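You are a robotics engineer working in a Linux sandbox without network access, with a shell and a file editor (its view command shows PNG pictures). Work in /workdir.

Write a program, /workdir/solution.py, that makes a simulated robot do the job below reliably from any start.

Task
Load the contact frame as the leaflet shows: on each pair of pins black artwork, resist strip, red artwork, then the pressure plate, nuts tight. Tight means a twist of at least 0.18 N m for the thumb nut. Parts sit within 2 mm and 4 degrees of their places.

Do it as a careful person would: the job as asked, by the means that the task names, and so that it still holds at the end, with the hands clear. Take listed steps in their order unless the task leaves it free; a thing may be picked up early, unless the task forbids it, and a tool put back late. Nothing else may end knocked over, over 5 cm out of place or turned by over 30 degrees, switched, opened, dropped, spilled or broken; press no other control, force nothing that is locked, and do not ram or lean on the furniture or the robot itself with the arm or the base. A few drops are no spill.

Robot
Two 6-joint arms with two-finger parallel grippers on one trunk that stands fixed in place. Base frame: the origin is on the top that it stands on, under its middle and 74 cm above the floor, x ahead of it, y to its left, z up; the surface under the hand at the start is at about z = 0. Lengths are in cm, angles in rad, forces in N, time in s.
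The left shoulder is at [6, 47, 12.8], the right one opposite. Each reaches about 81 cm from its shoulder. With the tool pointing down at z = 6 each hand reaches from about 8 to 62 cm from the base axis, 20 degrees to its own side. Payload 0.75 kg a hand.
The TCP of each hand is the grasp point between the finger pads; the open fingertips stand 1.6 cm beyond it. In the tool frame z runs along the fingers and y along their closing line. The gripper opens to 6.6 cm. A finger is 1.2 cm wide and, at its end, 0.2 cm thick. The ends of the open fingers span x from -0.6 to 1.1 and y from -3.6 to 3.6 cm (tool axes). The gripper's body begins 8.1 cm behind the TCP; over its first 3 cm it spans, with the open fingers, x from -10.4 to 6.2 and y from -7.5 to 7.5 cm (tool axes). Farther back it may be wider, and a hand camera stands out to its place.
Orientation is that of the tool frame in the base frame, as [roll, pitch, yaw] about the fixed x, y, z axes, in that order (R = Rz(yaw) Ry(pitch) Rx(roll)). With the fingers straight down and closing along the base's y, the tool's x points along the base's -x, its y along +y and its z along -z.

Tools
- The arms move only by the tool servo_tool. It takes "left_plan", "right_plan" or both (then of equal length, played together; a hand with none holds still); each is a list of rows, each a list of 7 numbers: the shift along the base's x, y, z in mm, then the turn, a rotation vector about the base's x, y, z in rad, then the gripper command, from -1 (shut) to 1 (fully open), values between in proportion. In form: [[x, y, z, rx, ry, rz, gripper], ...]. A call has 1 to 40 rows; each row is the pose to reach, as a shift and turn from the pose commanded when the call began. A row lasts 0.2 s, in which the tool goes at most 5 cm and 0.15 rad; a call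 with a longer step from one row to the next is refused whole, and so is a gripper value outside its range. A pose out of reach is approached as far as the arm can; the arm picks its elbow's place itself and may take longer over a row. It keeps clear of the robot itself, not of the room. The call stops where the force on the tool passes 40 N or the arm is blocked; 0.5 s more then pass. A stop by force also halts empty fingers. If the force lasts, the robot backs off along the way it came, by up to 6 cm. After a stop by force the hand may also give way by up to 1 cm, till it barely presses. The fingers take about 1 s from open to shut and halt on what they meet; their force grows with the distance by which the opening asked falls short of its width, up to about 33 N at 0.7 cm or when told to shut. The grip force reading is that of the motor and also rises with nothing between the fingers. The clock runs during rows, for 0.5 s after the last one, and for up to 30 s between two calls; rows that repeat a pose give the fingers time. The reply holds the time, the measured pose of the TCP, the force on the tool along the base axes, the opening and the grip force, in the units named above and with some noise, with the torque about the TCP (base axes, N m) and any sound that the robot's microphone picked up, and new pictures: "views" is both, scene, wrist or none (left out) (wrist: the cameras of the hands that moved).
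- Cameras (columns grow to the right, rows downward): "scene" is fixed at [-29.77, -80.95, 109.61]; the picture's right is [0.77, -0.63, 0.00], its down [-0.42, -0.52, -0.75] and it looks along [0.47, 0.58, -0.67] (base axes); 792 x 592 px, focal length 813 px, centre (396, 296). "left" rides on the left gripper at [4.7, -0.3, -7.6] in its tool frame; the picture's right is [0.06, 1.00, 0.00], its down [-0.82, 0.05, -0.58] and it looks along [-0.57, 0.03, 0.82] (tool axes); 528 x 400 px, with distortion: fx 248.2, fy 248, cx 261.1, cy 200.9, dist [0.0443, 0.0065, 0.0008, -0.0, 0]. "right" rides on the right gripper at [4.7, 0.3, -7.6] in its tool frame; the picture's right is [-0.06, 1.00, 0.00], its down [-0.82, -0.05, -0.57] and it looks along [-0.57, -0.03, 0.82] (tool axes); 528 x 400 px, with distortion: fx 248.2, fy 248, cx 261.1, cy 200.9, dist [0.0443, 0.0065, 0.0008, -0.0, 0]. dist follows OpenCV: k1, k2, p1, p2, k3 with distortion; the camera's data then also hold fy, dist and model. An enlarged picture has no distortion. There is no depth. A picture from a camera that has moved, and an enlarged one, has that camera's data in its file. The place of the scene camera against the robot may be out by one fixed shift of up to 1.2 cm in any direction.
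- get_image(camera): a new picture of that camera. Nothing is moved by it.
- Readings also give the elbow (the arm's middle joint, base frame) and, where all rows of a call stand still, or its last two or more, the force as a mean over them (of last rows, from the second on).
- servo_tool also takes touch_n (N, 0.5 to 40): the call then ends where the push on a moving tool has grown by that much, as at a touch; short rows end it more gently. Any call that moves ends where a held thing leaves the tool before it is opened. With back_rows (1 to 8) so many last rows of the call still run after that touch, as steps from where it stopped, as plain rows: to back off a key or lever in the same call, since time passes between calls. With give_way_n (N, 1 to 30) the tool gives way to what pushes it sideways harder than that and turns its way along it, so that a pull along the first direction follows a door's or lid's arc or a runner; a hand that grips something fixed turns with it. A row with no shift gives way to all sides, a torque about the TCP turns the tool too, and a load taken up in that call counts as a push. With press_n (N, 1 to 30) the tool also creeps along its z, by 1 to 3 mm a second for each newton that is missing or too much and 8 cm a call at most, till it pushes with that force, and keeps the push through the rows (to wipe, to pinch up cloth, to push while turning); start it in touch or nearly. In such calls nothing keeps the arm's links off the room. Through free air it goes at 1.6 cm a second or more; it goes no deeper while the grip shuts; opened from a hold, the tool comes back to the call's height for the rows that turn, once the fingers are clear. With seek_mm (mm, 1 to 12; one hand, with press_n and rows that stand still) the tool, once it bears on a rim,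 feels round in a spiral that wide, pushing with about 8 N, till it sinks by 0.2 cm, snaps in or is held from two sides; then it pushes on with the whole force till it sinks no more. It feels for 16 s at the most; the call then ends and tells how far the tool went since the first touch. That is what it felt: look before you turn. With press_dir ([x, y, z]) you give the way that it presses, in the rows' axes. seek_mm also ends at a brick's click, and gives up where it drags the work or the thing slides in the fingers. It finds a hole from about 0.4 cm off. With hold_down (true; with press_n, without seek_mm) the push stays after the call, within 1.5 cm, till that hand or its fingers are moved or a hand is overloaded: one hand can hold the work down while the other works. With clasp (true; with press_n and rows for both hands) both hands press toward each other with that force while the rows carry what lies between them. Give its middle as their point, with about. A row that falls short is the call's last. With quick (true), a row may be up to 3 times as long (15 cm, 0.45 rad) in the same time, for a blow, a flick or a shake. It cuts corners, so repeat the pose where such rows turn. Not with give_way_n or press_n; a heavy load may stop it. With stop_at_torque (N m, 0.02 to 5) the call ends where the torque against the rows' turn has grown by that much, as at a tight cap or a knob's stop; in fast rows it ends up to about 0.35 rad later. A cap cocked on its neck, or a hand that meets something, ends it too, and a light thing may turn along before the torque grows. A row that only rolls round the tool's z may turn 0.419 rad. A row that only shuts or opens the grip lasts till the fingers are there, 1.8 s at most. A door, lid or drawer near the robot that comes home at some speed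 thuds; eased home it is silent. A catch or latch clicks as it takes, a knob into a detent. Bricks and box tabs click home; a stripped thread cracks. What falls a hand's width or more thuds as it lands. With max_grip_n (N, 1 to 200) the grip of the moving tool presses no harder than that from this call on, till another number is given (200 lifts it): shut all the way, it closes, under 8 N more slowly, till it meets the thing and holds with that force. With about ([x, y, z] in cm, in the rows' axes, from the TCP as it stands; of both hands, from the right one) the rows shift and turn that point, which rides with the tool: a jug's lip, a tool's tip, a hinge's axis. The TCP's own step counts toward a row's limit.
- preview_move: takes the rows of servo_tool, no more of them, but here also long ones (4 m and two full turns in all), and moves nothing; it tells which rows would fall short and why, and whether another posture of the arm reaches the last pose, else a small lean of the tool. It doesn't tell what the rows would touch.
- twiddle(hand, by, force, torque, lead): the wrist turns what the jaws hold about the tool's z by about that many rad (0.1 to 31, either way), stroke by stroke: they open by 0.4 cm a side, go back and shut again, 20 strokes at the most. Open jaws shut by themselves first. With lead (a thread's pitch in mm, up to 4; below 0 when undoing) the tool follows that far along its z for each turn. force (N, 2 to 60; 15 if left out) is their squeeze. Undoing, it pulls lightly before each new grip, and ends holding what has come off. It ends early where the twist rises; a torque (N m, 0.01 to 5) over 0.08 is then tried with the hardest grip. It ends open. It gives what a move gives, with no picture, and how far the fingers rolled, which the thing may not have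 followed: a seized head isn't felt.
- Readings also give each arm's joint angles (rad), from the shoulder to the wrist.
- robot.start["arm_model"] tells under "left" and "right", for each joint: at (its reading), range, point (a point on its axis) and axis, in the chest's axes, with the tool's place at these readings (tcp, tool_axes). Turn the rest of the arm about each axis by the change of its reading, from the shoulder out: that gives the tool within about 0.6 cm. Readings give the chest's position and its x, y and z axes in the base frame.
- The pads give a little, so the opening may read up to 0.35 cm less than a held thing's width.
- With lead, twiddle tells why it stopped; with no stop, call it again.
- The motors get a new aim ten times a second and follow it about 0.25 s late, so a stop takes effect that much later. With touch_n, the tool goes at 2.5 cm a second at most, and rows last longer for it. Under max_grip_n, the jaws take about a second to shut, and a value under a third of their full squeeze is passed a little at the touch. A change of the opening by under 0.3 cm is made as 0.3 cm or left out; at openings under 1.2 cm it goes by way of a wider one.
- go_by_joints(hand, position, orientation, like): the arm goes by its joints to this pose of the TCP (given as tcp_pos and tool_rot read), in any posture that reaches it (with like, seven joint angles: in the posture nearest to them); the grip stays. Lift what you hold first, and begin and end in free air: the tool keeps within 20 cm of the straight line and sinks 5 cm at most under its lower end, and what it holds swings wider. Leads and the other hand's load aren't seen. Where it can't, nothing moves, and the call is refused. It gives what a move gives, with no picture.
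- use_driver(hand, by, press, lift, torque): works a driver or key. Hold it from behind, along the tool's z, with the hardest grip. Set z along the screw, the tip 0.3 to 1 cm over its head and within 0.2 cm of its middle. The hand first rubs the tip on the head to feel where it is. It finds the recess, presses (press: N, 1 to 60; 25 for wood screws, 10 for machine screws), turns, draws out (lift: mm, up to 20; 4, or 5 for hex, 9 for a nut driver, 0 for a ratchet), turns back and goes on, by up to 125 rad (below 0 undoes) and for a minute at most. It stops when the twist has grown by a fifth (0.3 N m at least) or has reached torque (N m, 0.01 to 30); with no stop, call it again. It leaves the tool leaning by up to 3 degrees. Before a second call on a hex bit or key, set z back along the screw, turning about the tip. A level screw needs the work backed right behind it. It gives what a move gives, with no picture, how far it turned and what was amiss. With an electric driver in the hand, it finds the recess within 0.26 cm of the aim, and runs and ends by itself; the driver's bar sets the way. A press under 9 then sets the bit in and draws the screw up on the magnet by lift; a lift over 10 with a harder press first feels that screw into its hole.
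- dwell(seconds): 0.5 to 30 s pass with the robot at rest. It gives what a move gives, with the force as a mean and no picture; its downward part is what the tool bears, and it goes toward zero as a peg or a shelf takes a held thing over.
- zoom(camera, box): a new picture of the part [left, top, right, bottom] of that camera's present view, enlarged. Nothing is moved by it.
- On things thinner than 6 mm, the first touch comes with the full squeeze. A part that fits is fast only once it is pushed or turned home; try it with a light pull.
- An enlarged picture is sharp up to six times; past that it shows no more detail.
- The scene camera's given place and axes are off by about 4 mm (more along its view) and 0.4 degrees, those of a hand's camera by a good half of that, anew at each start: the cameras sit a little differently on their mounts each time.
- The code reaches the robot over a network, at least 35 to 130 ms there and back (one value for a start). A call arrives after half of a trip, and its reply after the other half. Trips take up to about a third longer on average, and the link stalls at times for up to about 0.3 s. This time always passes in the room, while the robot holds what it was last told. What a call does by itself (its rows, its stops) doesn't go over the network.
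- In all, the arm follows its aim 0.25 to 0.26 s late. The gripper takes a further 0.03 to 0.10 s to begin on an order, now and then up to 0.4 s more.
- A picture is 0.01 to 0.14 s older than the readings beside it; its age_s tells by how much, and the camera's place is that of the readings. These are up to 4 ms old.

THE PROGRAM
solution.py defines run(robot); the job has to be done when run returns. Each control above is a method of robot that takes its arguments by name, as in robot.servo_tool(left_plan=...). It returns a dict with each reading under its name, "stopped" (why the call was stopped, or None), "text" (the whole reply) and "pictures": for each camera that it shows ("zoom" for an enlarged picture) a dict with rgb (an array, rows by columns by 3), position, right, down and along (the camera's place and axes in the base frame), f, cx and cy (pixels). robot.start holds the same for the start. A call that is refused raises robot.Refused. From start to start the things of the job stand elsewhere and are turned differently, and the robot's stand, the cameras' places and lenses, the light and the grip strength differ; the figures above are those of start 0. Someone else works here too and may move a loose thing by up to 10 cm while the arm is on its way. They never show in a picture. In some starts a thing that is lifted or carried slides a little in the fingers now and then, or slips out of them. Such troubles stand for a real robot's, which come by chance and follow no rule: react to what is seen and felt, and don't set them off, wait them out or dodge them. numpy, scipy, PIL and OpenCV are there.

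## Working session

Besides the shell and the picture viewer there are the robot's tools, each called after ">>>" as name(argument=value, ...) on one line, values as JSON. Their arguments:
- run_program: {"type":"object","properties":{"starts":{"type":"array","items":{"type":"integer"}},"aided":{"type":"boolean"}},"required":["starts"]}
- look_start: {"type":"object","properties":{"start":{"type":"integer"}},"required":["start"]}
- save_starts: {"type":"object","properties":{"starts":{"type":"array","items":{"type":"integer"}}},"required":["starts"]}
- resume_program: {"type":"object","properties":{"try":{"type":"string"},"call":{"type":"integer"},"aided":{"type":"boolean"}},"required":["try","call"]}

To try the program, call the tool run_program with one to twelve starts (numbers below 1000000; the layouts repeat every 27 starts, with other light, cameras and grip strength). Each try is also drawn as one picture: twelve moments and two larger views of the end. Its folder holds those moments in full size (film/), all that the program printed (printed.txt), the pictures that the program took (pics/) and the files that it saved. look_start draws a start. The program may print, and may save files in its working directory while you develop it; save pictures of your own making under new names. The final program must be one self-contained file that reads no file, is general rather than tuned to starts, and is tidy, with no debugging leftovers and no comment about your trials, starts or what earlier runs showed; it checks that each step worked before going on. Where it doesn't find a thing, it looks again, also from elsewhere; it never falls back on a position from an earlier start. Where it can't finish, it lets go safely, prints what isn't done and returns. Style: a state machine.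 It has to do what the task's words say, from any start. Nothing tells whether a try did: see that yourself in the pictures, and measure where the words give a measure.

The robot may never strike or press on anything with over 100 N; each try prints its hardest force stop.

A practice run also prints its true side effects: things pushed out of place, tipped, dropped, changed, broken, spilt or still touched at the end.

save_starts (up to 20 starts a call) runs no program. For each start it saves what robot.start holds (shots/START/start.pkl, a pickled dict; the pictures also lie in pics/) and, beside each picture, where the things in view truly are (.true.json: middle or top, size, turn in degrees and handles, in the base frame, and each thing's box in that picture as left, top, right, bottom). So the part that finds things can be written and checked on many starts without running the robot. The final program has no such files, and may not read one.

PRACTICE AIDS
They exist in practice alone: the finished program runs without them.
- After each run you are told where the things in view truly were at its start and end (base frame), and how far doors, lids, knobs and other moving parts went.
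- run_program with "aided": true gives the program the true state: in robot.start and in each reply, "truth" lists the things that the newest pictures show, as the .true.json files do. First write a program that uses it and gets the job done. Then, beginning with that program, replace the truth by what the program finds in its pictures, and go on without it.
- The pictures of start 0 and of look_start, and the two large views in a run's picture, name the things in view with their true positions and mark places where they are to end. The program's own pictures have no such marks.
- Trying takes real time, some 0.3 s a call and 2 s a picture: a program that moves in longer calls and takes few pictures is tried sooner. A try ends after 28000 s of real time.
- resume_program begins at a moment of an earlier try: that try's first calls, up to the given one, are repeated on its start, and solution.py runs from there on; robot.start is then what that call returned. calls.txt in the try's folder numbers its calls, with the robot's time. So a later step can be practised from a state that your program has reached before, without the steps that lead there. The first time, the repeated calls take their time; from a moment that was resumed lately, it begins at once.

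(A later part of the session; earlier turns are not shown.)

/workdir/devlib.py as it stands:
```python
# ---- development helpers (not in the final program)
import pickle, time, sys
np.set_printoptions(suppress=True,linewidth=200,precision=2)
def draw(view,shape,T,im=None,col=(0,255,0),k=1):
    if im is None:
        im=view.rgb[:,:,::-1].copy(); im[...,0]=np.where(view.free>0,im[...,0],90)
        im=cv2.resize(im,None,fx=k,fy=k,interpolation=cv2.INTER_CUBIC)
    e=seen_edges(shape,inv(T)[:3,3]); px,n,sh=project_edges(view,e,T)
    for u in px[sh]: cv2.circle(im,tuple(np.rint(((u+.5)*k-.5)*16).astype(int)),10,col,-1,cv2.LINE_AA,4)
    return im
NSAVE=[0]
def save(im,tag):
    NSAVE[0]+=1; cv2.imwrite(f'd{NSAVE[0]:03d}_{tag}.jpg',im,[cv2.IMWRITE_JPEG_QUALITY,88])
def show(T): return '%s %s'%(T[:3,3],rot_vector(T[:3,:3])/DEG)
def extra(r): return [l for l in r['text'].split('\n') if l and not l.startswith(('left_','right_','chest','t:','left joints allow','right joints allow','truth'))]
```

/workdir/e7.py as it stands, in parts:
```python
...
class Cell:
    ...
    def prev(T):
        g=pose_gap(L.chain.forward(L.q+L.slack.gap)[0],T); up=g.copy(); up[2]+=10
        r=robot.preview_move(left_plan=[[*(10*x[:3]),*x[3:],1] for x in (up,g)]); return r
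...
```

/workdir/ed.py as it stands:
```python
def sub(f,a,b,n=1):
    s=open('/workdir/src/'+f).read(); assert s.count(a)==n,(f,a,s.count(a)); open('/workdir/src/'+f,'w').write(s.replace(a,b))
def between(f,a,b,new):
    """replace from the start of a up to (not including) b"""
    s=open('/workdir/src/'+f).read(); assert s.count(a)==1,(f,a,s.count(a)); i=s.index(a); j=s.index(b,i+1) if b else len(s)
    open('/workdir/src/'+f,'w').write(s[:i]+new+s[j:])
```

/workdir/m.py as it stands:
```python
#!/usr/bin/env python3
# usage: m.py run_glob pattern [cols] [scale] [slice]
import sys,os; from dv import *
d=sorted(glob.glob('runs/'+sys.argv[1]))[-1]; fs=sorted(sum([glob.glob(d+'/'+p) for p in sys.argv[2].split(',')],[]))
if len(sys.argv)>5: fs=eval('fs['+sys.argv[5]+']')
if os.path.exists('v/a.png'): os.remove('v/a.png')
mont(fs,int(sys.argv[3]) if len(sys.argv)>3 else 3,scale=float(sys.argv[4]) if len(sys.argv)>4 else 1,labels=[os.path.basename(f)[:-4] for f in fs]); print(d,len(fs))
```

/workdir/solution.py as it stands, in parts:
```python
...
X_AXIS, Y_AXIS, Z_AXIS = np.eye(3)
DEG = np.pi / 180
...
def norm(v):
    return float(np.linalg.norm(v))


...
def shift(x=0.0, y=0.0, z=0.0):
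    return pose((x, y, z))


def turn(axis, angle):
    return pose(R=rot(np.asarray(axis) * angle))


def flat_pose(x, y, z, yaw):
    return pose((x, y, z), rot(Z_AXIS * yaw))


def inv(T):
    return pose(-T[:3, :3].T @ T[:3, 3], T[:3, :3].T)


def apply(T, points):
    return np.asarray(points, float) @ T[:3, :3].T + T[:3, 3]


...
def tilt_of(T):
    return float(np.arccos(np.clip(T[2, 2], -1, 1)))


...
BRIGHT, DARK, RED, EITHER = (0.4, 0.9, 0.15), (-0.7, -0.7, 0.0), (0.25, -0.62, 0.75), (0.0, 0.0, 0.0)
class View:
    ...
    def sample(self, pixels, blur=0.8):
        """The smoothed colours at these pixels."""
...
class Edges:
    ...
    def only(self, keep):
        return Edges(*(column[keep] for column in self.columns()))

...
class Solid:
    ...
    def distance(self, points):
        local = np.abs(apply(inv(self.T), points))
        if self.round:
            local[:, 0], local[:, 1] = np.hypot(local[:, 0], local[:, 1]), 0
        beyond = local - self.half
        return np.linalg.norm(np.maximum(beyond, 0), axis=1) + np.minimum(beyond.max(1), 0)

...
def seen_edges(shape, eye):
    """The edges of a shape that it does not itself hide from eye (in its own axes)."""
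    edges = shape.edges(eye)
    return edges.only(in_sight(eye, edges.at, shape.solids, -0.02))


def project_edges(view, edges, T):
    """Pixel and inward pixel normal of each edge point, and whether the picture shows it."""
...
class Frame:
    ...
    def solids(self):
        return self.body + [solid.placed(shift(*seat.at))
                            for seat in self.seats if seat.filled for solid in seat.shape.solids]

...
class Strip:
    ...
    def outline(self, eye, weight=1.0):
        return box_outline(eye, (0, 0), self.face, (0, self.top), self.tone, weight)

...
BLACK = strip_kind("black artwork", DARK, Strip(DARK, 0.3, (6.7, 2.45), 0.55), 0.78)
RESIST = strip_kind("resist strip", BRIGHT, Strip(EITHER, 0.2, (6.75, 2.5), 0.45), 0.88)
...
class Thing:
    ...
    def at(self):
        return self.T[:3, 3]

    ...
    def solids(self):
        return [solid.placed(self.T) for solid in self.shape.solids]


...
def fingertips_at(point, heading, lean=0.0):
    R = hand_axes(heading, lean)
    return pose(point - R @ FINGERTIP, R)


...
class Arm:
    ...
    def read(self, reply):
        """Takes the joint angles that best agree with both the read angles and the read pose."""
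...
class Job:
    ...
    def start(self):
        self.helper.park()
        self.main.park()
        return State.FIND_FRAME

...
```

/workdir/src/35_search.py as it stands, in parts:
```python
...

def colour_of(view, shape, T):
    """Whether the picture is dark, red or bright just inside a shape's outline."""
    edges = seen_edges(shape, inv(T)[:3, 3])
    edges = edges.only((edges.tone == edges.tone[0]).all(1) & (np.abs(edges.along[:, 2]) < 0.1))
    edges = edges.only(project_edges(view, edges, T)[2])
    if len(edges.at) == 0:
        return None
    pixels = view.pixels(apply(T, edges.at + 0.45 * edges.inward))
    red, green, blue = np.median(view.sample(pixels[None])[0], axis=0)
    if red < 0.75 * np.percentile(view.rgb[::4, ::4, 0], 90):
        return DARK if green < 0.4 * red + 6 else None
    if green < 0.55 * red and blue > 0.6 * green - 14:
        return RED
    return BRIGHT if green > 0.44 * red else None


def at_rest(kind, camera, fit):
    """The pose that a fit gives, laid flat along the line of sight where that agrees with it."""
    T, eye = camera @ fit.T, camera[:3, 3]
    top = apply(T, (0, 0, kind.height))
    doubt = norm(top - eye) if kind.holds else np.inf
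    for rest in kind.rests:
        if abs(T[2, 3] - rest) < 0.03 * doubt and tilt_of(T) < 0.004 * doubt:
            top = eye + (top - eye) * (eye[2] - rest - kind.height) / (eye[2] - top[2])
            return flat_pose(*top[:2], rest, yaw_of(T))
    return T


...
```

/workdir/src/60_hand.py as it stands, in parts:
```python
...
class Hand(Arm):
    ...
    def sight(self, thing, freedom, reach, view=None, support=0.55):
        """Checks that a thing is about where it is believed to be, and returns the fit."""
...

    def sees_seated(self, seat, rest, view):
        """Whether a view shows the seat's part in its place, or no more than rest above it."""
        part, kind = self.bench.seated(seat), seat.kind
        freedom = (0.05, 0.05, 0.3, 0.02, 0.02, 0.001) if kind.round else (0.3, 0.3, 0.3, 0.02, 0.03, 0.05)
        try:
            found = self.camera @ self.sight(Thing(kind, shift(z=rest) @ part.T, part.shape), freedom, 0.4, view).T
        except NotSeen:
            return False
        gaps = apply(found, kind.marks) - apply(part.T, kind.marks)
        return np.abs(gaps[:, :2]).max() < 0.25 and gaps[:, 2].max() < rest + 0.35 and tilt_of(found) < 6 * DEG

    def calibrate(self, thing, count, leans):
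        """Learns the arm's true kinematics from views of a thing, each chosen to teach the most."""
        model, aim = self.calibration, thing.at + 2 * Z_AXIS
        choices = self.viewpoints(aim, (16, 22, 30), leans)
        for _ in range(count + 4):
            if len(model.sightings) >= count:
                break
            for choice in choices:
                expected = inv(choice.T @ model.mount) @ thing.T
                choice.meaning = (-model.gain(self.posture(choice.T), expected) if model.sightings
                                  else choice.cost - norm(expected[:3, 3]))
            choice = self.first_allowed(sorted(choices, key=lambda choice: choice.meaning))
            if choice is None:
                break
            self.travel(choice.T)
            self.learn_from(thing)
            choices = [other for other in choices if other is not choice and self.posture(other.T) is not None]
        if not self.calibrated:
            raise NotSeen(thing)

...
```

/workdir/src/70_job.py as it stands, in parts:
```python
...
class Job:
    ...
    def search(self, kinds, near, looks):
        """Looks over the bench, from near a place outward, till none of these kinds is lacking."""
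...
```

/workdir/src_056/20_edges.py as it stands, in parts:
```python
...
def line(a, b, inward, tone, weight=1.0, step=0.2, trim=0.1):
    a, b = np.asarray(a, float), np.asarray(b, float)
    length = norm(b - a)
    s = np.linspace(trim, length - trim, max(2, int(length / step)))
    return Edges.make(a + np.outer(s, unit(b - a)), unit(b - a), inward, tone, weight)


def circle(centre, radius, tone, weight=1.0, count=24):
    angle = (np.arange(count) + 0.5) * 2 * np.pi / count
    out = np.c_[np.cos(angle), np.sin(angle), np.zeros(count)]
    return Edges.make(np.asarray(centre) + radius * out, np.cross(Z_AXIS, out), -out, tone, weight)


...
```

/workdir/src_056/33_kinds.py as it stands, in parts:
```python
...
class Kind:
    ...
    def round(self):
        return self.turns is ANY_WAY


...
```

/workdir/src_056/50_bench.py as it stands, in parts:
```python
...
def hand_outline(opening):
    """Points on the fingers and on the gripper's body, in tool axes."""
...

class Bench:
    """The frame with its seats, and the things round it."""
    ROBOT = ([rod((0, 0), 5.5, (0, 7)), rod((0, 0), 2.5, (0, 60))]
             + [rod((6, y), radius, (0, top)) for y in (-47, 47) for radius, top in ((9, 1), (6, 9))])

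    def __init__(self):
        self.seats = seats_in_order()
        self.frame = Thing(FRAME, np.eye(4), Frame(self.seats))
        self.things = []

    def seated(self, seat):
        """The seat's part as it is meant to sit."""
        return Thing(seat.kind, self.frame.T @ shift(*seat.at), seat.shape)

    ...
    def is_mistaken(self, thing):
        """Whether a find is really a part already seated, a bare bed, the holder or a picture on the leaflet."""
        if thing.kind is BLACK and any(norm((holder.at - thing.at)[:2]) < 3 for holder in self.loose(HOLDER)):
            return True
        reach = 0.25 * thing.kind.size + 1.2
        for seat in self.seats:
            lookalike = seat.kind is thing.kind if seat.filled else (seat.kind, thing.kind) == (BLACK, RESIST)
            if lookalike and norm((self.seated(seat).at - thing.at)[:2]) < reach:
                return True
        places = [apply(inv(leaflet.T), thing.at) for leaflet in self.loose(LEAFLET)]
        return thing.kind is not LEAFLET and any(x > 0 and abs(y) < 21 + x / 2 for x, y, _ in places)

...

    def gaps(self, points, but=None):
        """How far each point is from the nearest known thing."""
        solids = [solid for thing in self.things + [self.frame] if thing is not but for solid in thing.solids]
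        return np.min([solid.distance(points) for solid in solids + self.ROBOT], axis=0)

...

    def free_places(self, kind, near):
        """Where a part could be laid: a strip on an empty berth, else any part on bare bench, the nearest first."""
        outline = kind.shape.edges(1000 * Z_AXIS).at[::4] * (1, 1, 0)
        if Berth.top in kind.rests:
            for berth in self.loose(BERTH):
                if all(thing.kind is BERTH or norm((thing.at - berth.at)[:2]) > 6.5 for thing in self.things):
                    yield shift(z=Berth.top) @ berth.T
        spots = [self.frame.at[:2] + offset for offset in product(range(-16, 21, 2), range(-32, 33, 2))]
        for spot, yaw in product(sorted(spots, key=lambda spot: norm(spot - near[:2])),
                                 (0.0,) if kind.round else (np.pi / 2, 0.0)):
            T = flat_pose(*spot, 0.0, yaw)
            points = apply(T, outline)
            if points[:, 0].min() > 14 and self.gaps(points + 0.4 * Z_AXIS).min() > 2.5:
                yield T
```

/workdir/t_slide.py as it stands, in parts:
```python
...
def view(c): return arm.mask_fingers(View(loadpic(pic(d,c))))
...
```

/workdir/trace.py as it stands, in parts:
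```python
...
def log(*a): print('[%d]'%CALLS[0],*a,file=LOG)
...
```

View /workdir/v/a.png

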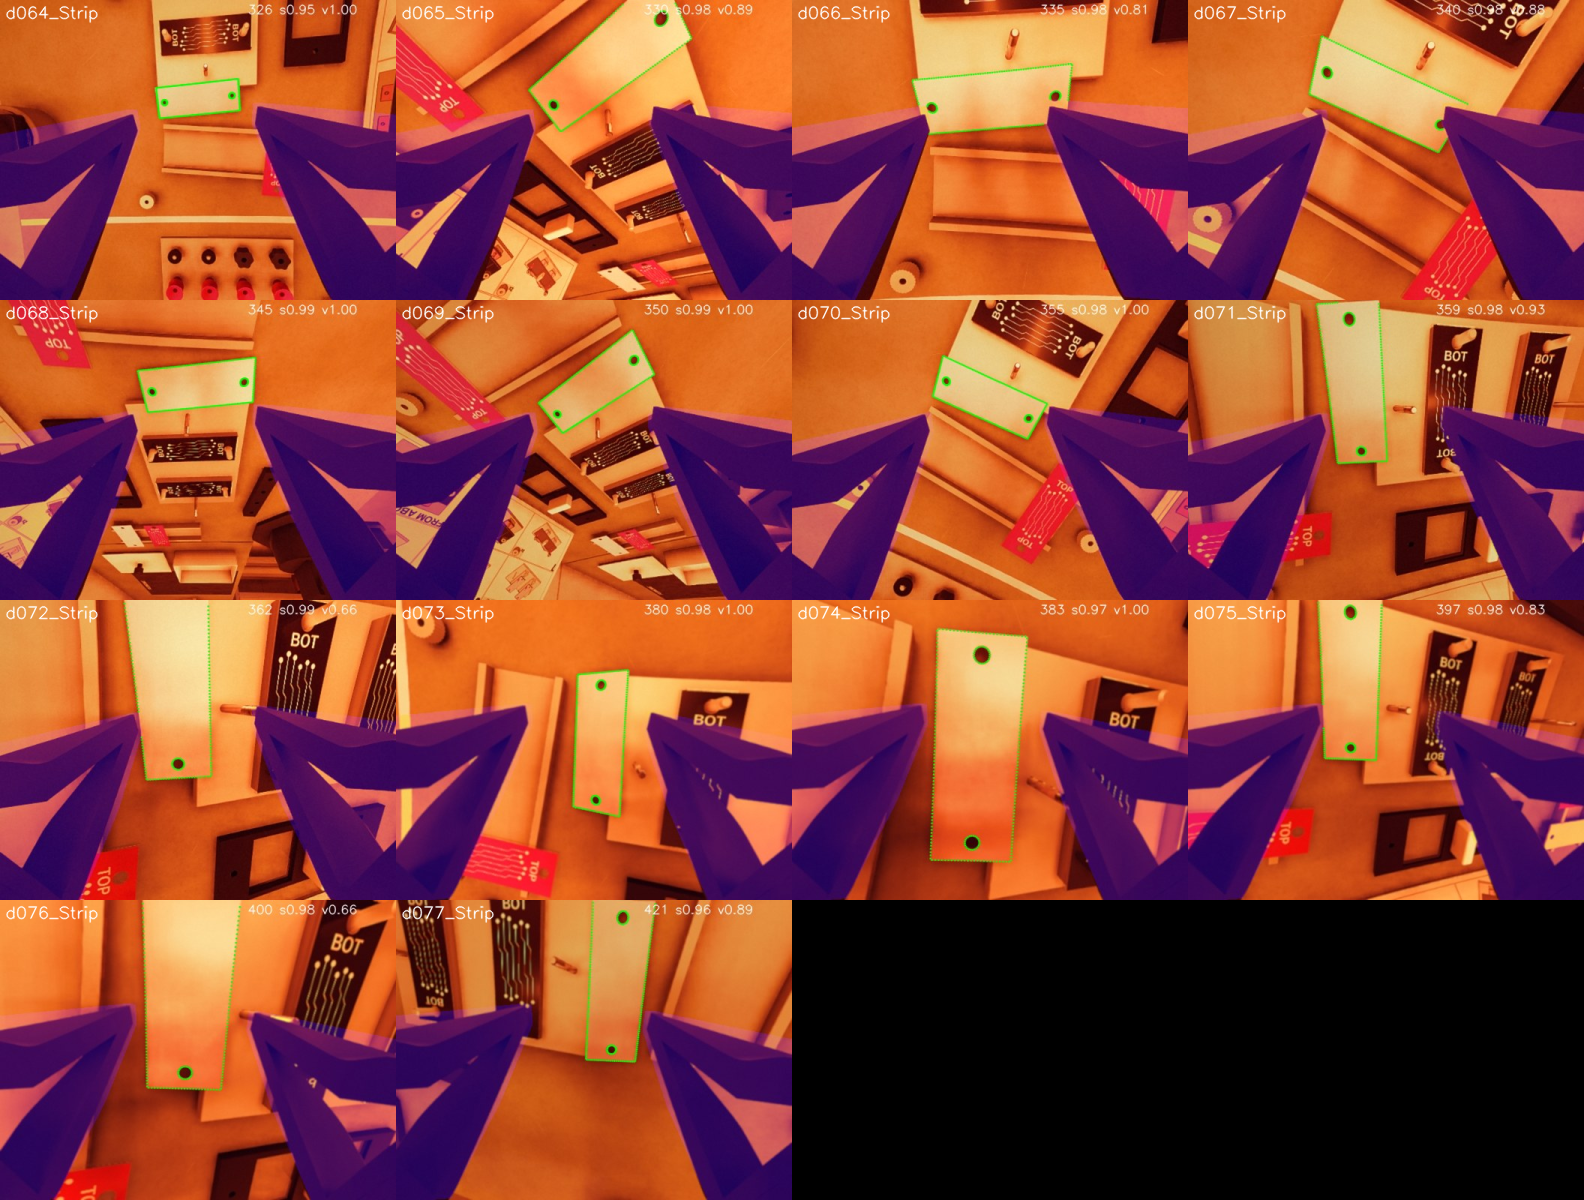

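```bash
cd /workdir && awk '/INJECTED DROP/{f=1} f' runs/060_start80/log.txt | grep -v "preview\|  go \|knurl\|RECOVER\|FIND_PART\|settle" | head -60 | cut -c1-150
```

```text
[354] INJECTED DROP resist strip [31.86 24.1  10.61]
[354] TROUBLE dropped at [32. 24. 11.]
[356]    set_fingers (1.5, None) -> 1.5 tips[29.88 24.23 10.06]
[356] CHECK t=397 left ('resist strip', (0, 5.0, 2.6999999999999997)) 
[358]    fit d076 Strip s0.68 v0.64 d18 [-0.15 -0.12 -0.41] [ 0.86 -2.67 -0.14]
[358] PICK t=398 left ('red artwork', (0, -5.0, 2.9)) red artwork(40.0,40.2,1.40|90)
[359]    first_allowed left n31 k0 cost0.5 tips[40.  38.2  1. ] head90 lean20
[362]    fit d077 Strip s0.92 v1.00 d18 [-0.02 -0.05 -0.16] [-0.69 -0.78  0.07]
[365]    fit d078 Strip s0.88 v1.00 d12 [ 0.05 -0.03 -0.07] [-0.25 -0.46  0.05]
[367]    set_fingers (0, 15.0) -> 4.93 tips[39.94 38.08  0.98]
[372]    fit d079 Strip s0.82 v0.91 d10 [ 0.05 -0.    0.01] [-0.29 -0.07 -0.68]
[372] PLACE t=413 left ('red artwork', (0, -5.0, 2.9)) 
[373]    first_allowed left n2 k0 cost1.1 tips[28.5 13.   3.2] head0 lean20
[377]    fit d080 Strip s0.80 v0.91 d10 [-0.05 -0.01 -0.03] [-0.27 -0.86  0.07]
[377]    fit d081 Frame s0.82 v0.23 d21 [-0.03 -0.04 -0.02] [ 0.04 -0.01  0.09]
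[380]    fit d082 Strip s0.79 v0.91 d10 [-0.   -0.    0.01] [ 0.18 -0.1  -0.02]
[380]    fit d083 Frame s0.92 v0.17 d16 [ 0.02  0.01 -0.01] [ 0.03 -0.02  0.02]
[386]    dip 0.70 mark[[-5.56, -4.93, 4.16], [5.64, -4.97, 4.08]]
[388]    fit d084 Strip s0.73 v0.91 d10 [ 0.01 -0.    0.01] [0.02 0.2  0.08]
[390]    set_fingers (6.2, None) -> 6.22 tips[28.51 12.86  3.27]
[391] CHECK t=432 left ('red artwork', (0, -5.0, 2.9)) 
[393]    fit d085 Strip s0.77 v1.00 d14 [-0.13 -0.06 -0.03] [-0.3  -1.35 -0.  ]
[393] PICK t=433 left ('red artwork', (0, 5.0, 2.9)) red artwork(45.4,-6.5,1.40|-78)
[394]    first_allowed left n14 k0 cost1.7 tips[45.9 -8.4  1. ] head102 lean30
[398]    fit d086 Strip s0.92 v1.00 d18 [ 0.08  0.02 -0.15] [-0.15  0.14  0.27]
[401]    fit d087 Strip s0.88 v1.00 d11 [-0.01 -0.   -0.05] [0.14 0.03 0.12]
[403]    set_fingers (0, 15.0) -> 4.93 tips[45.94 -8.55  0.77]
[408]    fit d088 Strip s0.84 v0.90 d10 [-0.09 -0.01  0.04] [0.24 0.22 0.2 ]
[408] PLACE t=449 left ('red artwork', (0, 5.0, 2.9)) 
[409]    first_allowed left n2 k0 cost1.1 tips[28.6 23.   3. ] head-0 lean30
[413]    fit d089 Strip s0.78 v0.90 d10 [-0.02  0.01 -0.02] [-0.26 -0.33  0.01]
[413]    fit d090 Frame s0.83 v0.22 d21 [-0.01 -0.04  0.  ] [ 0.05 -0.02 -0.01]
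[416]    fit d091 Strip s0.74 v0.90 d10 [0.02 0.   0.01] [-0.53  0.29 -0.02]
[416]    fit d092 Frame s0.75 v0.12 d16 [0.01 0.01 0.  ] [ 0.01 -0.01 -0.03]
[418]    dip 0.66 mark[[5.51, 5.08, 4.14], [-5.69, 5.06, 4.28]]
[419]    dip 0.41 mark[[5.41, 5.04, 3.81], [-5.78, 5.03, 4.07]]
[421]    fit d093 Strip s0.71 v0.90 d10 [ 0.01 -0.    0.04] [ 0.18  1.48 -0.05]
[423]    set_fingers (6.2, None) -> 6.22 tips[28.69 22.85  3.26]
[424] CHECK t=470 left ('red artwork', (0, 5.0, 2.9)) 
[426]    fit d094 Strip s0.58 v1.00 d14 [-0.26  0.05  0.27] [ 0.19 -0.36 -0.24]
[426]    sees_seated NO
[427]    first_allowed left n23 k0 cost0.0 tips[31.6 22.4 10.7] head-30 lean15
[431]    fit d095 Strip s0.63 v0.95 d18 [-0.35 -0.02 -0.35] [ 0.68 -0.68 -0.12]
[431]    sees_seated NO
[432]    first_allowed left n13 k0 cost0.2 tips[30.1 22.1 10.7] head-120 lean15
[435]    fit d096 Strip s0.66 v0.96 d18 [ 0.52 -0.13 -0.57] [ 1.08 -0.62 -0.16]
[435]    sees_seated NO
[436]    first_allowed left n7 k0 cost0.3 tips[31.3 23.8 10.7] head60 lean15
[439]    fit d097 Strip s0.66 v0.93 d18 [-0.27  0.05  0.11] [ 0.42 -0.33 -0.17]
[439]    sees_seated NO
[439] TROUBLE the red artwork is not in its place
[441]    first_allowed left n35 k0 cost0.2 tips[30.4 22.7 24.7] head-90 lean15
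[444]    things red artwork(30.7,22.9,3.40|-0) red artwork(30.6,13.0,2.87|0)
[444] PICK t=497 left ('red artwork', (0, 5.0, 2.9)) red artwork(30.7,22.9,3.40|-0)
[445]    first_allowed left n24 k0 cost0.6 tips[28.7 23.1  3. ] head7 lean17
[448]    fit d098 Strip s0.82 v0.96 d16 [0.01 0.15 0.48] [ 1.76  1.21 -0.62]
[451]    fit d099 Strip s0.77 v1.00 d12 [-0.05  0.02  0.02] [-1.59 -0.23 -0.  ]
[453]    set_fingers (0, 15.0) -> 5.13 tips[28.64 22.92  3.45]
[453]    RISE [-0.08 -0.14 -0.13] sides [-1.02  1.01  1.07  1.04 -1.1  -1.05] fric [ 2.8 17.5  8.6  2.7  4.3  2.5]
[458]    fit d100 Strip s0.84 v0.91 d10 [ 0.08  0.02 -0.1 ] [2.83 0.09 0.31]
```

```bash
cd /workdir && python3 m.py '060_start80' 'd076*,d089*,d090*,d094*,d095*,d096*' 3 0.9;  awk '/INJECTED DROP/{f=1} f' runs/060_start80/log.txt | grep -v "preview\|  go \|knurl\|RECOVER\|FIND_PART\|settle" | sed -n 61,100p | grep -v "first_all\|Frame" | cut -c1-120
```

```text
runs/060_start80 6
[458] PLACE t=514 left ('red artwork', (0, 5.0, 2.9)) 
[463]    fit d101 Strip s0.82 v0.91 d11 [ 0.01 -0.   -0.  ] [-0.27  0.17 -0.  ]
[466]    fit d103 Strip s0.73 v0.91 d11 [0. 0. 0.] [ 0.25  0.08 -0.02]
[468]    dip 0.72 mark[[5.48, 5.04, 4.04], [-5.72, 5.01, 4.21]]
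[470]    fit d105 Strip s0.75 v0.91 d11 [ 0.01 -0.01 -0.01] [0.07 0.03 0.  ]
[472]    set_fingers (6.2, None) -> 6.22 tips[32.71 22.78  3.53]
[473] CHECK t=532 left ('red artwork', (0, 5.0, 2.9)) 
[475]    fit d106 Strip s0.56 v1.00 d14 [ 0.14  0.09 -0.03] [ 0.21 -1.03 -0.02]
[475] PICK t=534 left ('pressure plate', (0, 0, 3.1999999999999997)) pressure plate(47.1,18.7,0.00|-6)
[480]    fit d107 Plate s0.98 v0.71 d19 [0.02 0.   0.03] [ 0.01 -0.21 -0.1 ]
[483]    fit d108 Plate s0.93 v0.66 d14 [ 0.02 -0.02  0.03] [ 0.01 -0.48  0.03]
[485]    set_fingers (0, 200.0) -> 1.56 tips[47.09 18.74  1.2 ]
[485]    RISE [-0.08  0.06 -0.18] sides [-0.49  0.93  1.4  -1.34 -1.94  1.3 ] fric [ 2.8 17.4  8.7  2.8  4.4  2.6]
[490]    fit d109 Plate s0.84 v0.41 d12 [ 0.08 -0.01  0.2 ] [-0.19 -0.85  0.15]
[490] PLACE t=547 left ('pressure plate', (0, 0, 3.1999999999999997)) 
[495]    fit d110 Plate s0.95 v0.41 d12 [-0.  0.  0.] [ 0.01  0.04 -0.03]
[498]    fit d112 Plate s0.90 v0.41 d12 [-0.   -0.01 -0.  ] [ 0.05  0.03 -0.  ]
[504]    dip 0.82 mark[[-0.01, 10.02, 5.11], [0.07, -9.97, 4.96]]
[505]    dip 0.43 mark[[0.02, 10.06, 4.71], [0.08, -9.93, 4.41]]
[507]    fit d114 Plate s0.78 v0.41 d12 [-0.    0.01  0.  ] [-0.12 -0.04 -0.  ]
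[511]    set_fingers (2.5999999999999996, None) -> 2.58 tips[30.58 17.88  5.14]
[512] CHECK t=574 left ('pressure plate', (0, 0, 3.1999999999999997)) 
[514]    fit d115 Plate s0.75 v0.60 d16 [-0.04 -0.08 -0.15] [1.52 0.22 0.05]
[514] PICK t=576 left ('thumb nut', (0, -10.0, 4.0)) thumb nut(22.1,1.5,0.00|-0)
[519]    fit d116 Nut s0.93 v1.00 d19 [ 0.01  0.01 -0.08] [0.44 0.   0.  ]
[519]    sight nut at [22.15  1.53 -0.08]
[523]    fit d117 Nut s0.87 v1.00 d13 [0.03 0.01 0.  ] [ 0.02  0.   -0.  ]
[523]    sight nut at [22.17  1.54  0.  ]
[525]    set_fingers (0, 20.0) -> 2.52 tips[21.98  1.68  0.37]
[525]    RISE [-0.07  0.1  -0.12] sides [ 0.47  0.99  1.02 -0.48 -0.93  0.86] fric [ 2.9 17.7  8.8  2.7  4.4  2.7]
[531]    fit d118 Nut s0.82 v1.00 d11 [ 0.07 -0.1   0.05] [-0.72 -0.8   0.  ]
[531] PLACE t=590 left ('thumb nut', (0, -10.0, 4.0)) 
```

View /workdir/v/a.png

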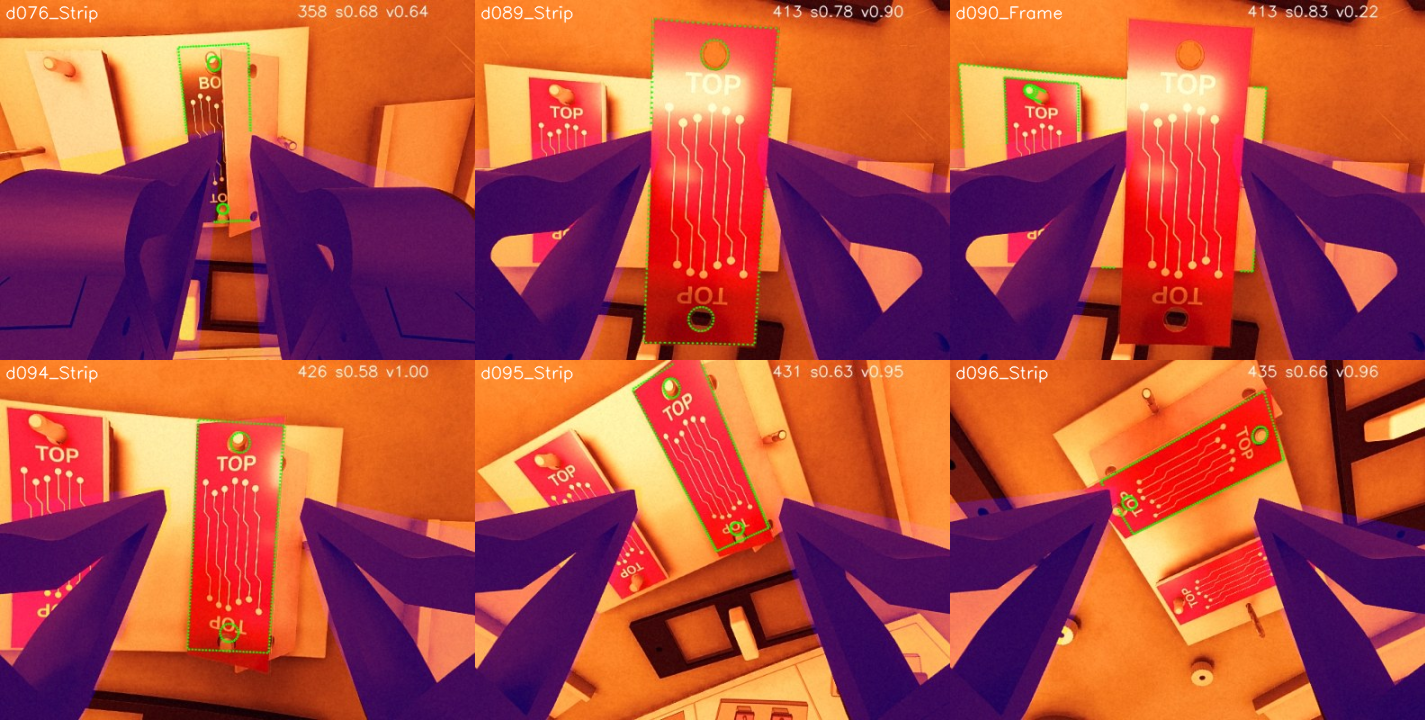

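```bash
cd /workdir && cat > ck.py <<'E'
import glob,re,sys,numpy as np,collections
D=collections.defaultdict(list)
for r in sys.argv[1:]:
  for f in sorted(glob.glob(f'/workdir/runs/{r}_*/log.txt')):
    st=None;prev=None
    for l in open(f,errors='ignore'):
        m=re.match(r'\[(\d+)\] ([A-Z_]+) t=(\d+) (\w+) (.*)',l)
        if m: prev=st;st=m;first=True
        m=re.search(r'fit d\d+ (\w+) s(\S+) v(\S+) d\d+ \[(.*?)\] \[(.*?)\]',l)
        if m and st and st[2]=='CHECK' and prev[2]=='PLACE' and first:
            first=False
            D[st[5].split("'")[1]].append([float(m[2]),float(m[3])]+[float(x) for x in m[4].split()]+[float(x) for x in m[5].split()])
np.set_printoptions(precision=2,suppress=True,linewidth=160)
for k,v in D.items():
    v=np.array(v); print(k,len(v)); 
    for n,c in zip(('support','shown','x','y','z'),v.T): print('  ',n,np.percentile(c,[0,2,10,50,90,98,100]))
E
python3 ck.py 053 054 055 056 057; cat runs/060_*/col.txt | awk '$3>0.7' | python3 -c "
import sys,re,numpy as np,collections
D=collections.defaultdict(list)
for l in sys.stdin:
    m=re.search(r'\d+ (\w+) (\S+) (\S+) \[(.*)\] (\w+)',l)
    if m: D[m[1]].append([int(x) for x in m[4].split(',')]+[m[5]=='True'])
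np.set_printoptions(precision=2,suppress=True,linewidth=160)
for k,v in D.items():
    v=np.array(v,float); r,g,b,p,ok=v.T; print(k,len(v),'ok',ok.mean().round(3),'r/p',np.percentile(r/p,[0,5,50,95,100]),'g/r',np.percentile(g/r,[0,5,50,95,100]),'b-.6g',np.percentile(b-.6*g,[0,5,50,95,100]))
    for x in v[ok==0][:6]: print('    ',x[:4])
"
```

```text
register pin 110
   support [0.64 0.66 0.7  0.78 0.84 0.85 0.87]
   shown [1. 1. 1. 1. 1. 1. 1.]
   x [-0.07 -0.06 -0.04 -0.01  0.01  0.03  0.05]
   y [-0.05 -0.04 -0.02  0.    0.03  0.04  0.05]
   z [-0.1  -0.08 -0.05  0.01  0.07  0.09  0.15]
black artwork 52
   support [0.81 0.85 0.87 0.91 0.94 0.94 0.95]
   shown [0.63 0.8  1.   1.   1.   1.   1.  ]
   x [-0.1  -0.08 -0.07 -0.04  0.04  0.06  0.07]
   y [-0.08 -0.07 -0.03  0.03  0.07  0.1   0.11]
   z [-0.38 -0.35 -0.27 -0.18 -0.14 -0.12 -0.11]
resist strip 52
   support [0.76 0.81 0.84 0.88 0.91 0.93 0.94]
   shown [0.7  0.71 1.   1.   1.   1.   1.  ]
   x [-0.1  -0.09 -0.06 -0.01  0.04  0.1   0.44]
   y [-0.11 -0.09 -0.06 -0.02  0.04  0.07  0.09]
   z [-0.2  -0.19 -0.14 -0.1  -0.03  0.03  0.04]
red artwork 50
   support [0.65 0.7  0.73 0.77 0.82 0.89 0.91]
   shown [0.62 0.63 1.   1.   1.   1.   1.  ]
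   x [-0.19 -0.13 -0.11 -0.03  0.05  0.13  0.14]
   y [-0.11 -0.08 -0.07  0.    0.08  0.09  0.1 ]
   z [-0.28 -0.22 -0.18 -0.1  -0.03 -0.01  0.03]
pressure plate 25
   support [0.81 0.81 0.83 0.85 0.9  0.91 0.92]
   shown [0.55 0.55 0.58 0.59 0.62 0.63 0.63]
   x [-0.08 -0.08 -0.07 -0.03  0.03  0.06  0.07]
   y [-0.06 -0.05 -0.03  0.02  0.05  0.08  0.09]
   z [-0.08 -0.07 -0.04  0.    0.08  0.12  0.15]
thumb nut 50
   support [0.71 0.71 0.78 0.93 1.   1.   1.  ]
   shown [1. 1. 1. 1. 1. 1. 1.]
   x [-0.08 -0.06 -0.05 -0.03  0.01  0.02  0.06]
   y [-0.04 -0.03 -0.02  0.02  0.06  0.08  0.08]
   z [-0.07 -0.07  0.01  0.07  0.11  0.16  0.17]
black 39 ok 1.0 r/p [0.25 0.27 0.38 0.51 0.52] g/r [0.08 0.11 0.18 0.23 0.24] b-.6g [-5.  -4.6 -0.4  2.1  3.2]
resist 68 ok 0.721 r/p [0.91 0.96 0.99 1.   1.02] g/r [0.28 0.33 0.55 0.77 0.8 ] b-.6g [-30.2  -23.93 -17.2    0.51   8.8 ]
     [246.  80.  21. 247.]
     [253. 101.  37. 255.]
     [248. 102.  39. 247.]
     [229.  65.  16. 233.]
     [243.  96.  36. 243.]
     [252.  77.  20. 253.]
red 59 ok 1.0 r/p [0.93 0.96 0.99 1.   1.03] g/r [0.01 0.03 0.1  0.2  0.29] b-.6g [-10.    -1.64  20.4   36.68  39.6 ]
pressure 18 ok 1.0 r/p [0.19 0.21 0.26 0.29 0.32] g/r [0.06 0.06 0.13 0.15 0.15] b-.6g [1.2 1.2 2.2 3.6 3.6]
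```

```bash
cd /workdir && cat > colstat.py <<'E'
import sys,re,glob,numpy as np,collections,cv2
D=collections.defaultdict(list)
for r in sys.argv[1:]:
  for f in glob.glob(f'runs/{r}_*/col.txt'):
    for l in open(f):
        m=re.search(r'\d+ (\w+) (\S+) (\S+) \[(.*)\] (\w+)',l)
        if m and float(m[2])>0.7: D[m[1]].append([int(x) for x in m[4].split(',')])
im=np.full((420,780,3),255,np.uint8)
for k,c in (('red',(0,0,255)),('resist',(0,160,0)),('black',(0,0,0)),('pressure',(255,0,0))):
    for r,g,b,p in D[k]: cv2.circle(im,(3*g,419-3*b if b<140 else 0),2,c,-1)
cv2.line(im,(0,419+42),(765,419+42-int(.6*765)),(200,200,200)); cv2.line(im,(0,419+42),(765,419+42-int(.8*765)),(255,200,200))
cv2.imwrite('v/a.png',im)
E
python3 colstat.py 060
```

```text
(no output)
```

View /workdir/v/a.png

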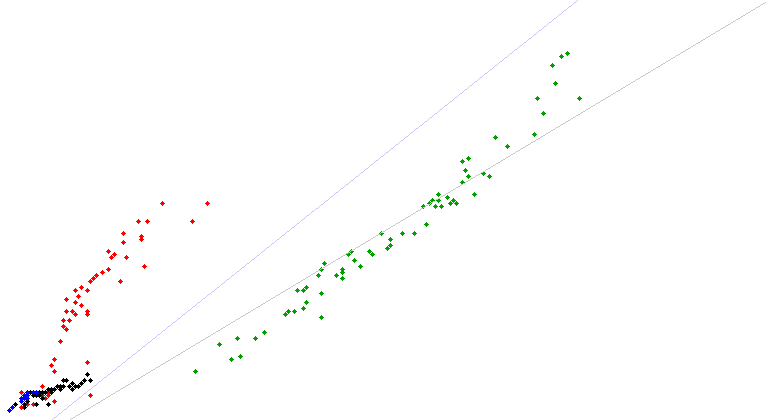

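```bash
cd /workdir && cat > /tmp/e.py <<'E'
from ed import *
between('35_search.py','def colour_of(','def at_rest(','''def colours_inside(view, shape, T):
    """The colours just inside a shape's outline, and how red the picture's bright parts are."""
    edges = seen_edges(shape, inv(T)[:3, 3])
    edges = edges.only((edges.tone == edges.tone[0]).all(1) & (np.abs(edges.along[:, 2]) < 0.1))
    edges = edges.only(project_edges(view, edges, T)[2])
    pixels = view.pixels(apply(T, edges.at + 0.45 * edges.inward))
    colours = view.sample(pixels[None])[0] if len(pixels) else np.full((1, 3), np.nan)
    return colours, np.percentile(view.rgb[::4, ::4, 0], 90)


def colour_of(view, shape, T):
    """Whether the picture is dark, red or bright just inside a shape's outline."""
    colours, light = colours_inside(view, shape, T)
    red, green, blue = np.median(colours, axis=0)
    if red < 0.75 * light:
        return DARK if green < 0.4 * red + 6 else None
    if green < 0.55 * red and blue > 0.85 * green - 22:
        return RED
    return BRIGHT if green > 0.44 * red else None


def is_partly_dark(view, shape, T):
    colours, light = colours_inside(view, shape, T)
    return np.mean(colours[:, 0] < 0.6 * light) > 0.15


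''')
between('60_hand.py','    def sees_seated(','    def calibrate(','''    def sees_seated(self, seat, rest, view):
        """Whether a view shows the seat's part in its place, or no more than rest above it."""
        part, kind = self.bench.seated(seat), seat.kind
        freedom = (0.05, 0.05, 0.3, 0.02, 0.02, 0.001) if kind.round else (0.3, 0.3, 0.3, 0.02, 0.03, 0.05)
        try:
            fit = self.sight(Thing(kind, shift(z=rest) @ part.T, part.shape), freedom, 0.4, view, kind.support - 0.17)
        except NotSeen:
            return False
        if kind is RESIST and is_partly_dark(view, part.shape, fit.T):   # these are the black artwork's edges
            return False
        found = self.camera @ fit.T
        gaps = apply(found, kind.marks) - apply(part.T, kind.marks)
        return bool(np.abs(gaps[:, :2]).max() < 0.25 and tilt_of(found) < 6 * DEG
                    and -0.4 < gaps[:, 2].max() < rest + 0.35)

''')
sub('50_bench.py','''class Bench:
''','''def finger_gaps(points, opening):
    """Roughly how far each point (tool axes) is from the room that the fingers need to shut from this opening."""
    x, out, back = points[:, 0], np.abs(points[:, 1]) - opening / 2, 1.62 - points[:, 2]
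    sides = np.array([np.maximum(-0.3 - 0.16 * back - x, x - 1.0 - 0.28 * back),
                      np.maximum(-0.8 - out, 0.92 * (out - 0.3 - 0.42 * back)), -back])
    return np.linalg.norm(np.maximum(sides, 0), axis=0) + np.minimum(sides.max(0), 0)


class Bench:
''')
between('50_bench.py','    def gaps(','    def free_places(','''    def solids(self, but=None):
        return [solid for thing in self.things + [self.frame] if thing is not but for solid in thing.solids]

    def gaps(self, points, but=None):
        """How far each point is from the nearest known thing."""
        return np.min([solid.distance(points) for solid in self.solids(but) + self.ROBOT], axis=0)

    def crowding(self, T, opening, but=None):
        """A cost that grows as a hand at T comes near to things; infinite where it would hit one."""
        fingers, body = (apply(T, points) for points in hand_outline(opening))
        gaps = self.gaps(np.vstack([fingers, body]), but)
        finger_gap, body_gap = gaps[:len(fingers)].min(), min(gaps[len(fingers):].min(), body[:, 2].min())
        for post in (solid for solid in self.solids(but) if solid.round):
            axis = apply(inv(T) @ post.T, np.outer(np.linspace(-1, 1, 7), post.half[2] * Z_AXIS))
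            finger_gap = min(finger_gap, finger_gaps(axis, opening).min() - post.half[0] - 0.1)
        if finger_gap < -0.3 or body_gap < 1.0:
            return np.inf
        return 2 * max(0, 1 - finger_gap / 0.8) ** 2 + 4 * max(0, 1 - body_gap / 3) ** 2

''')
sub('50_bench.py','''        if thing.kind is BLACK and any(''','''        if thing.at[2] < Frame.base / 2 and Frame.body[0].distance(apply(inv(self.frame.T), [thing.at]))[0] < 0.01 \\
                and thing.kind.round:
            return True
        if thing.kind is BLACK and any(''')
E
PYTHONPATH=. python3 /tmp/e.py; ./mk.sh devlib.py; cat > off.py <<'E'
import pickle,sys
exec(open('solution.py').read())
class R:
    Refused=Exception
    def __init__(s,n): s.start=pickle.load(open(f'shots/{n}/start.pkl','rb'))
E
cat > /tmp/t.py <<'E'
exec(open('off.py').read())
b=Bench(); h=Hand(R(23),'left',b); b.frame.T=flat_pose(31,19,0,0)
def postgap(T,op):
    return min(finger_gaps(apply(inv(T) @ p.T, np.outer(np.linspace(-1, 1, 7), p.half[2] * Z_AXIS)),op).min()-p.half[0] for p in b.solids() if p.round)
for seat in b.seats:
    k=seat.kind; out=[]
    for back,lean in k.holds+(((4.5,30),(0,15),(-4.5,15)) if k.width==5 else ()):
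        hold=shift(-back)@shift(z=k.tips)@fingertips_at(np.zeros(3),0,lean*DEG)
        g=[postgap(b.frame.T@shift(*seat.at)@shift(z=seat.let_go)@turn(Z_AXIS,a)@hold,k.width+1.2) for a in k.turns]
        out.append('%s/%s:%.2f..%.2f'%(back,lean,min(g),max(g)))
    print(k.name,seat.at,*out); seat.filled=True
E
python3 /tmp/t.py
```

```text
1950 solution.py
register pin (-5.6, -5.0, 1.2) 0/12:3.84..6.59 0/22:3.15..7.01 0/0:4.21..6.23 0/32:2.27..7.38
register pin (5.6, -5.0, 1.2) 0/12:3.84..6.59 0/22:3.15..7.01 0/0:4.21..6.23 0/32:2.27..7.38
register pin (-5.6, 5.0, 1.2) 0/12:3.84..6.54 0/22:3.15..6.43 0/0:4.21..6.23 0/32:2.27..6.48
register pin (5.6, 5.0, 1.2) 0/12:3.84..6.54 0/22:3.15..6.43 0/0:4.21..6.23 0/32:2.27..6.48
black artwork (0, -5.0, 2.4) 2/20:-0.05..-0.05 2/30:-0.10..-0.10 -2/20:1.44..1.44 -2/30:1.86..1.86 -5.2/30:1.90..1.90 -5.2/36:1.90..1.90 4.5/30:0.97..0.97 0/15:0.19..0.19 -4.5/15:1.90..1.90
black artwork (0, 5.0, 2.4) 2/20:-0.05..-0.05 2/30:-0.10..-0.10 -2/20:1.44..1.44 -2/30:1.86..1.86 -5.2/30:1.90..1.90 -5.2/36:1.90..1.90 4.5/30:0.97..0.97 0/15:0.19..0.19 -4.5/15:1.90..1.90
resist strip (0, -5.0, 2.6999999999999997) 2/20:0.06..0.06 2/30:0.00..0.00 -2/20:1.47..1.47 -2/30:1.86..1.86 -5.2/30:1.90..1.90 -5.2/36:1.90..1.90 4.5/30:1.16..1.16 0/15:0.30..0.30 -4.5/15:1.90..1.90
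resist strip (0, 5.0, 2.6999999999999997) 2/20:0.06..0.06 2/30:0.00..0.00 -2/20:1.47..1.47 -2/30:1.86..1.86 -5.2/30:1.90..1.90 -5.2/36:1.90..1.90 4.5/30:1.16..1.16 0/15:0.30..0.30 -4.5/15:1.90..1.90
red artwork (0, -5.0, 2.9) 2/20:0.15..0.15 2/30:0.07..0.07 -2/20:1.50..1.50 -2/30:1.86..1.86 -5.2/30:1.90..1.90 -5.2/36:1.90..1.90 4.5/30:1.29..1.29 0/15:0.37..0.37 -4.5/15:1.90..1.90
red artwork (0, 5.0, 2.9) 2/20:0.15..0.15 2/30:0.07..0.07 -2/20:1.50..1.50 -2/30:1.86..1.86 -5.2/30:1.90..1.90 -5.2/36:1.90..1.90 4.5/30:1.29..1.29 0/15:0.37..0.37 -4.5/15:1.90..1.90
pressure plate (0, 0, 3.1999999999999997) 0/15:4.88..4.88 0/25:4.29..4.29 0/0:5.41..5.41
thumb nut (0, -10.0, 4.0) 0.1/0:0.77..0.77 0.1/15:0.77..0.77 0.1/28:0.77..0.77 0.1/-20:0.77..0.77 0.1/-35:0.77..0.77
thumb nut (0, 10.0, 4.0) 0.1/0:0.77..0.77 0.1/15:0.77..0.77 0.1/28:0.77..0.77 0.1/-20:0.77..0.77 0.1/-35:0.77..0.77
```

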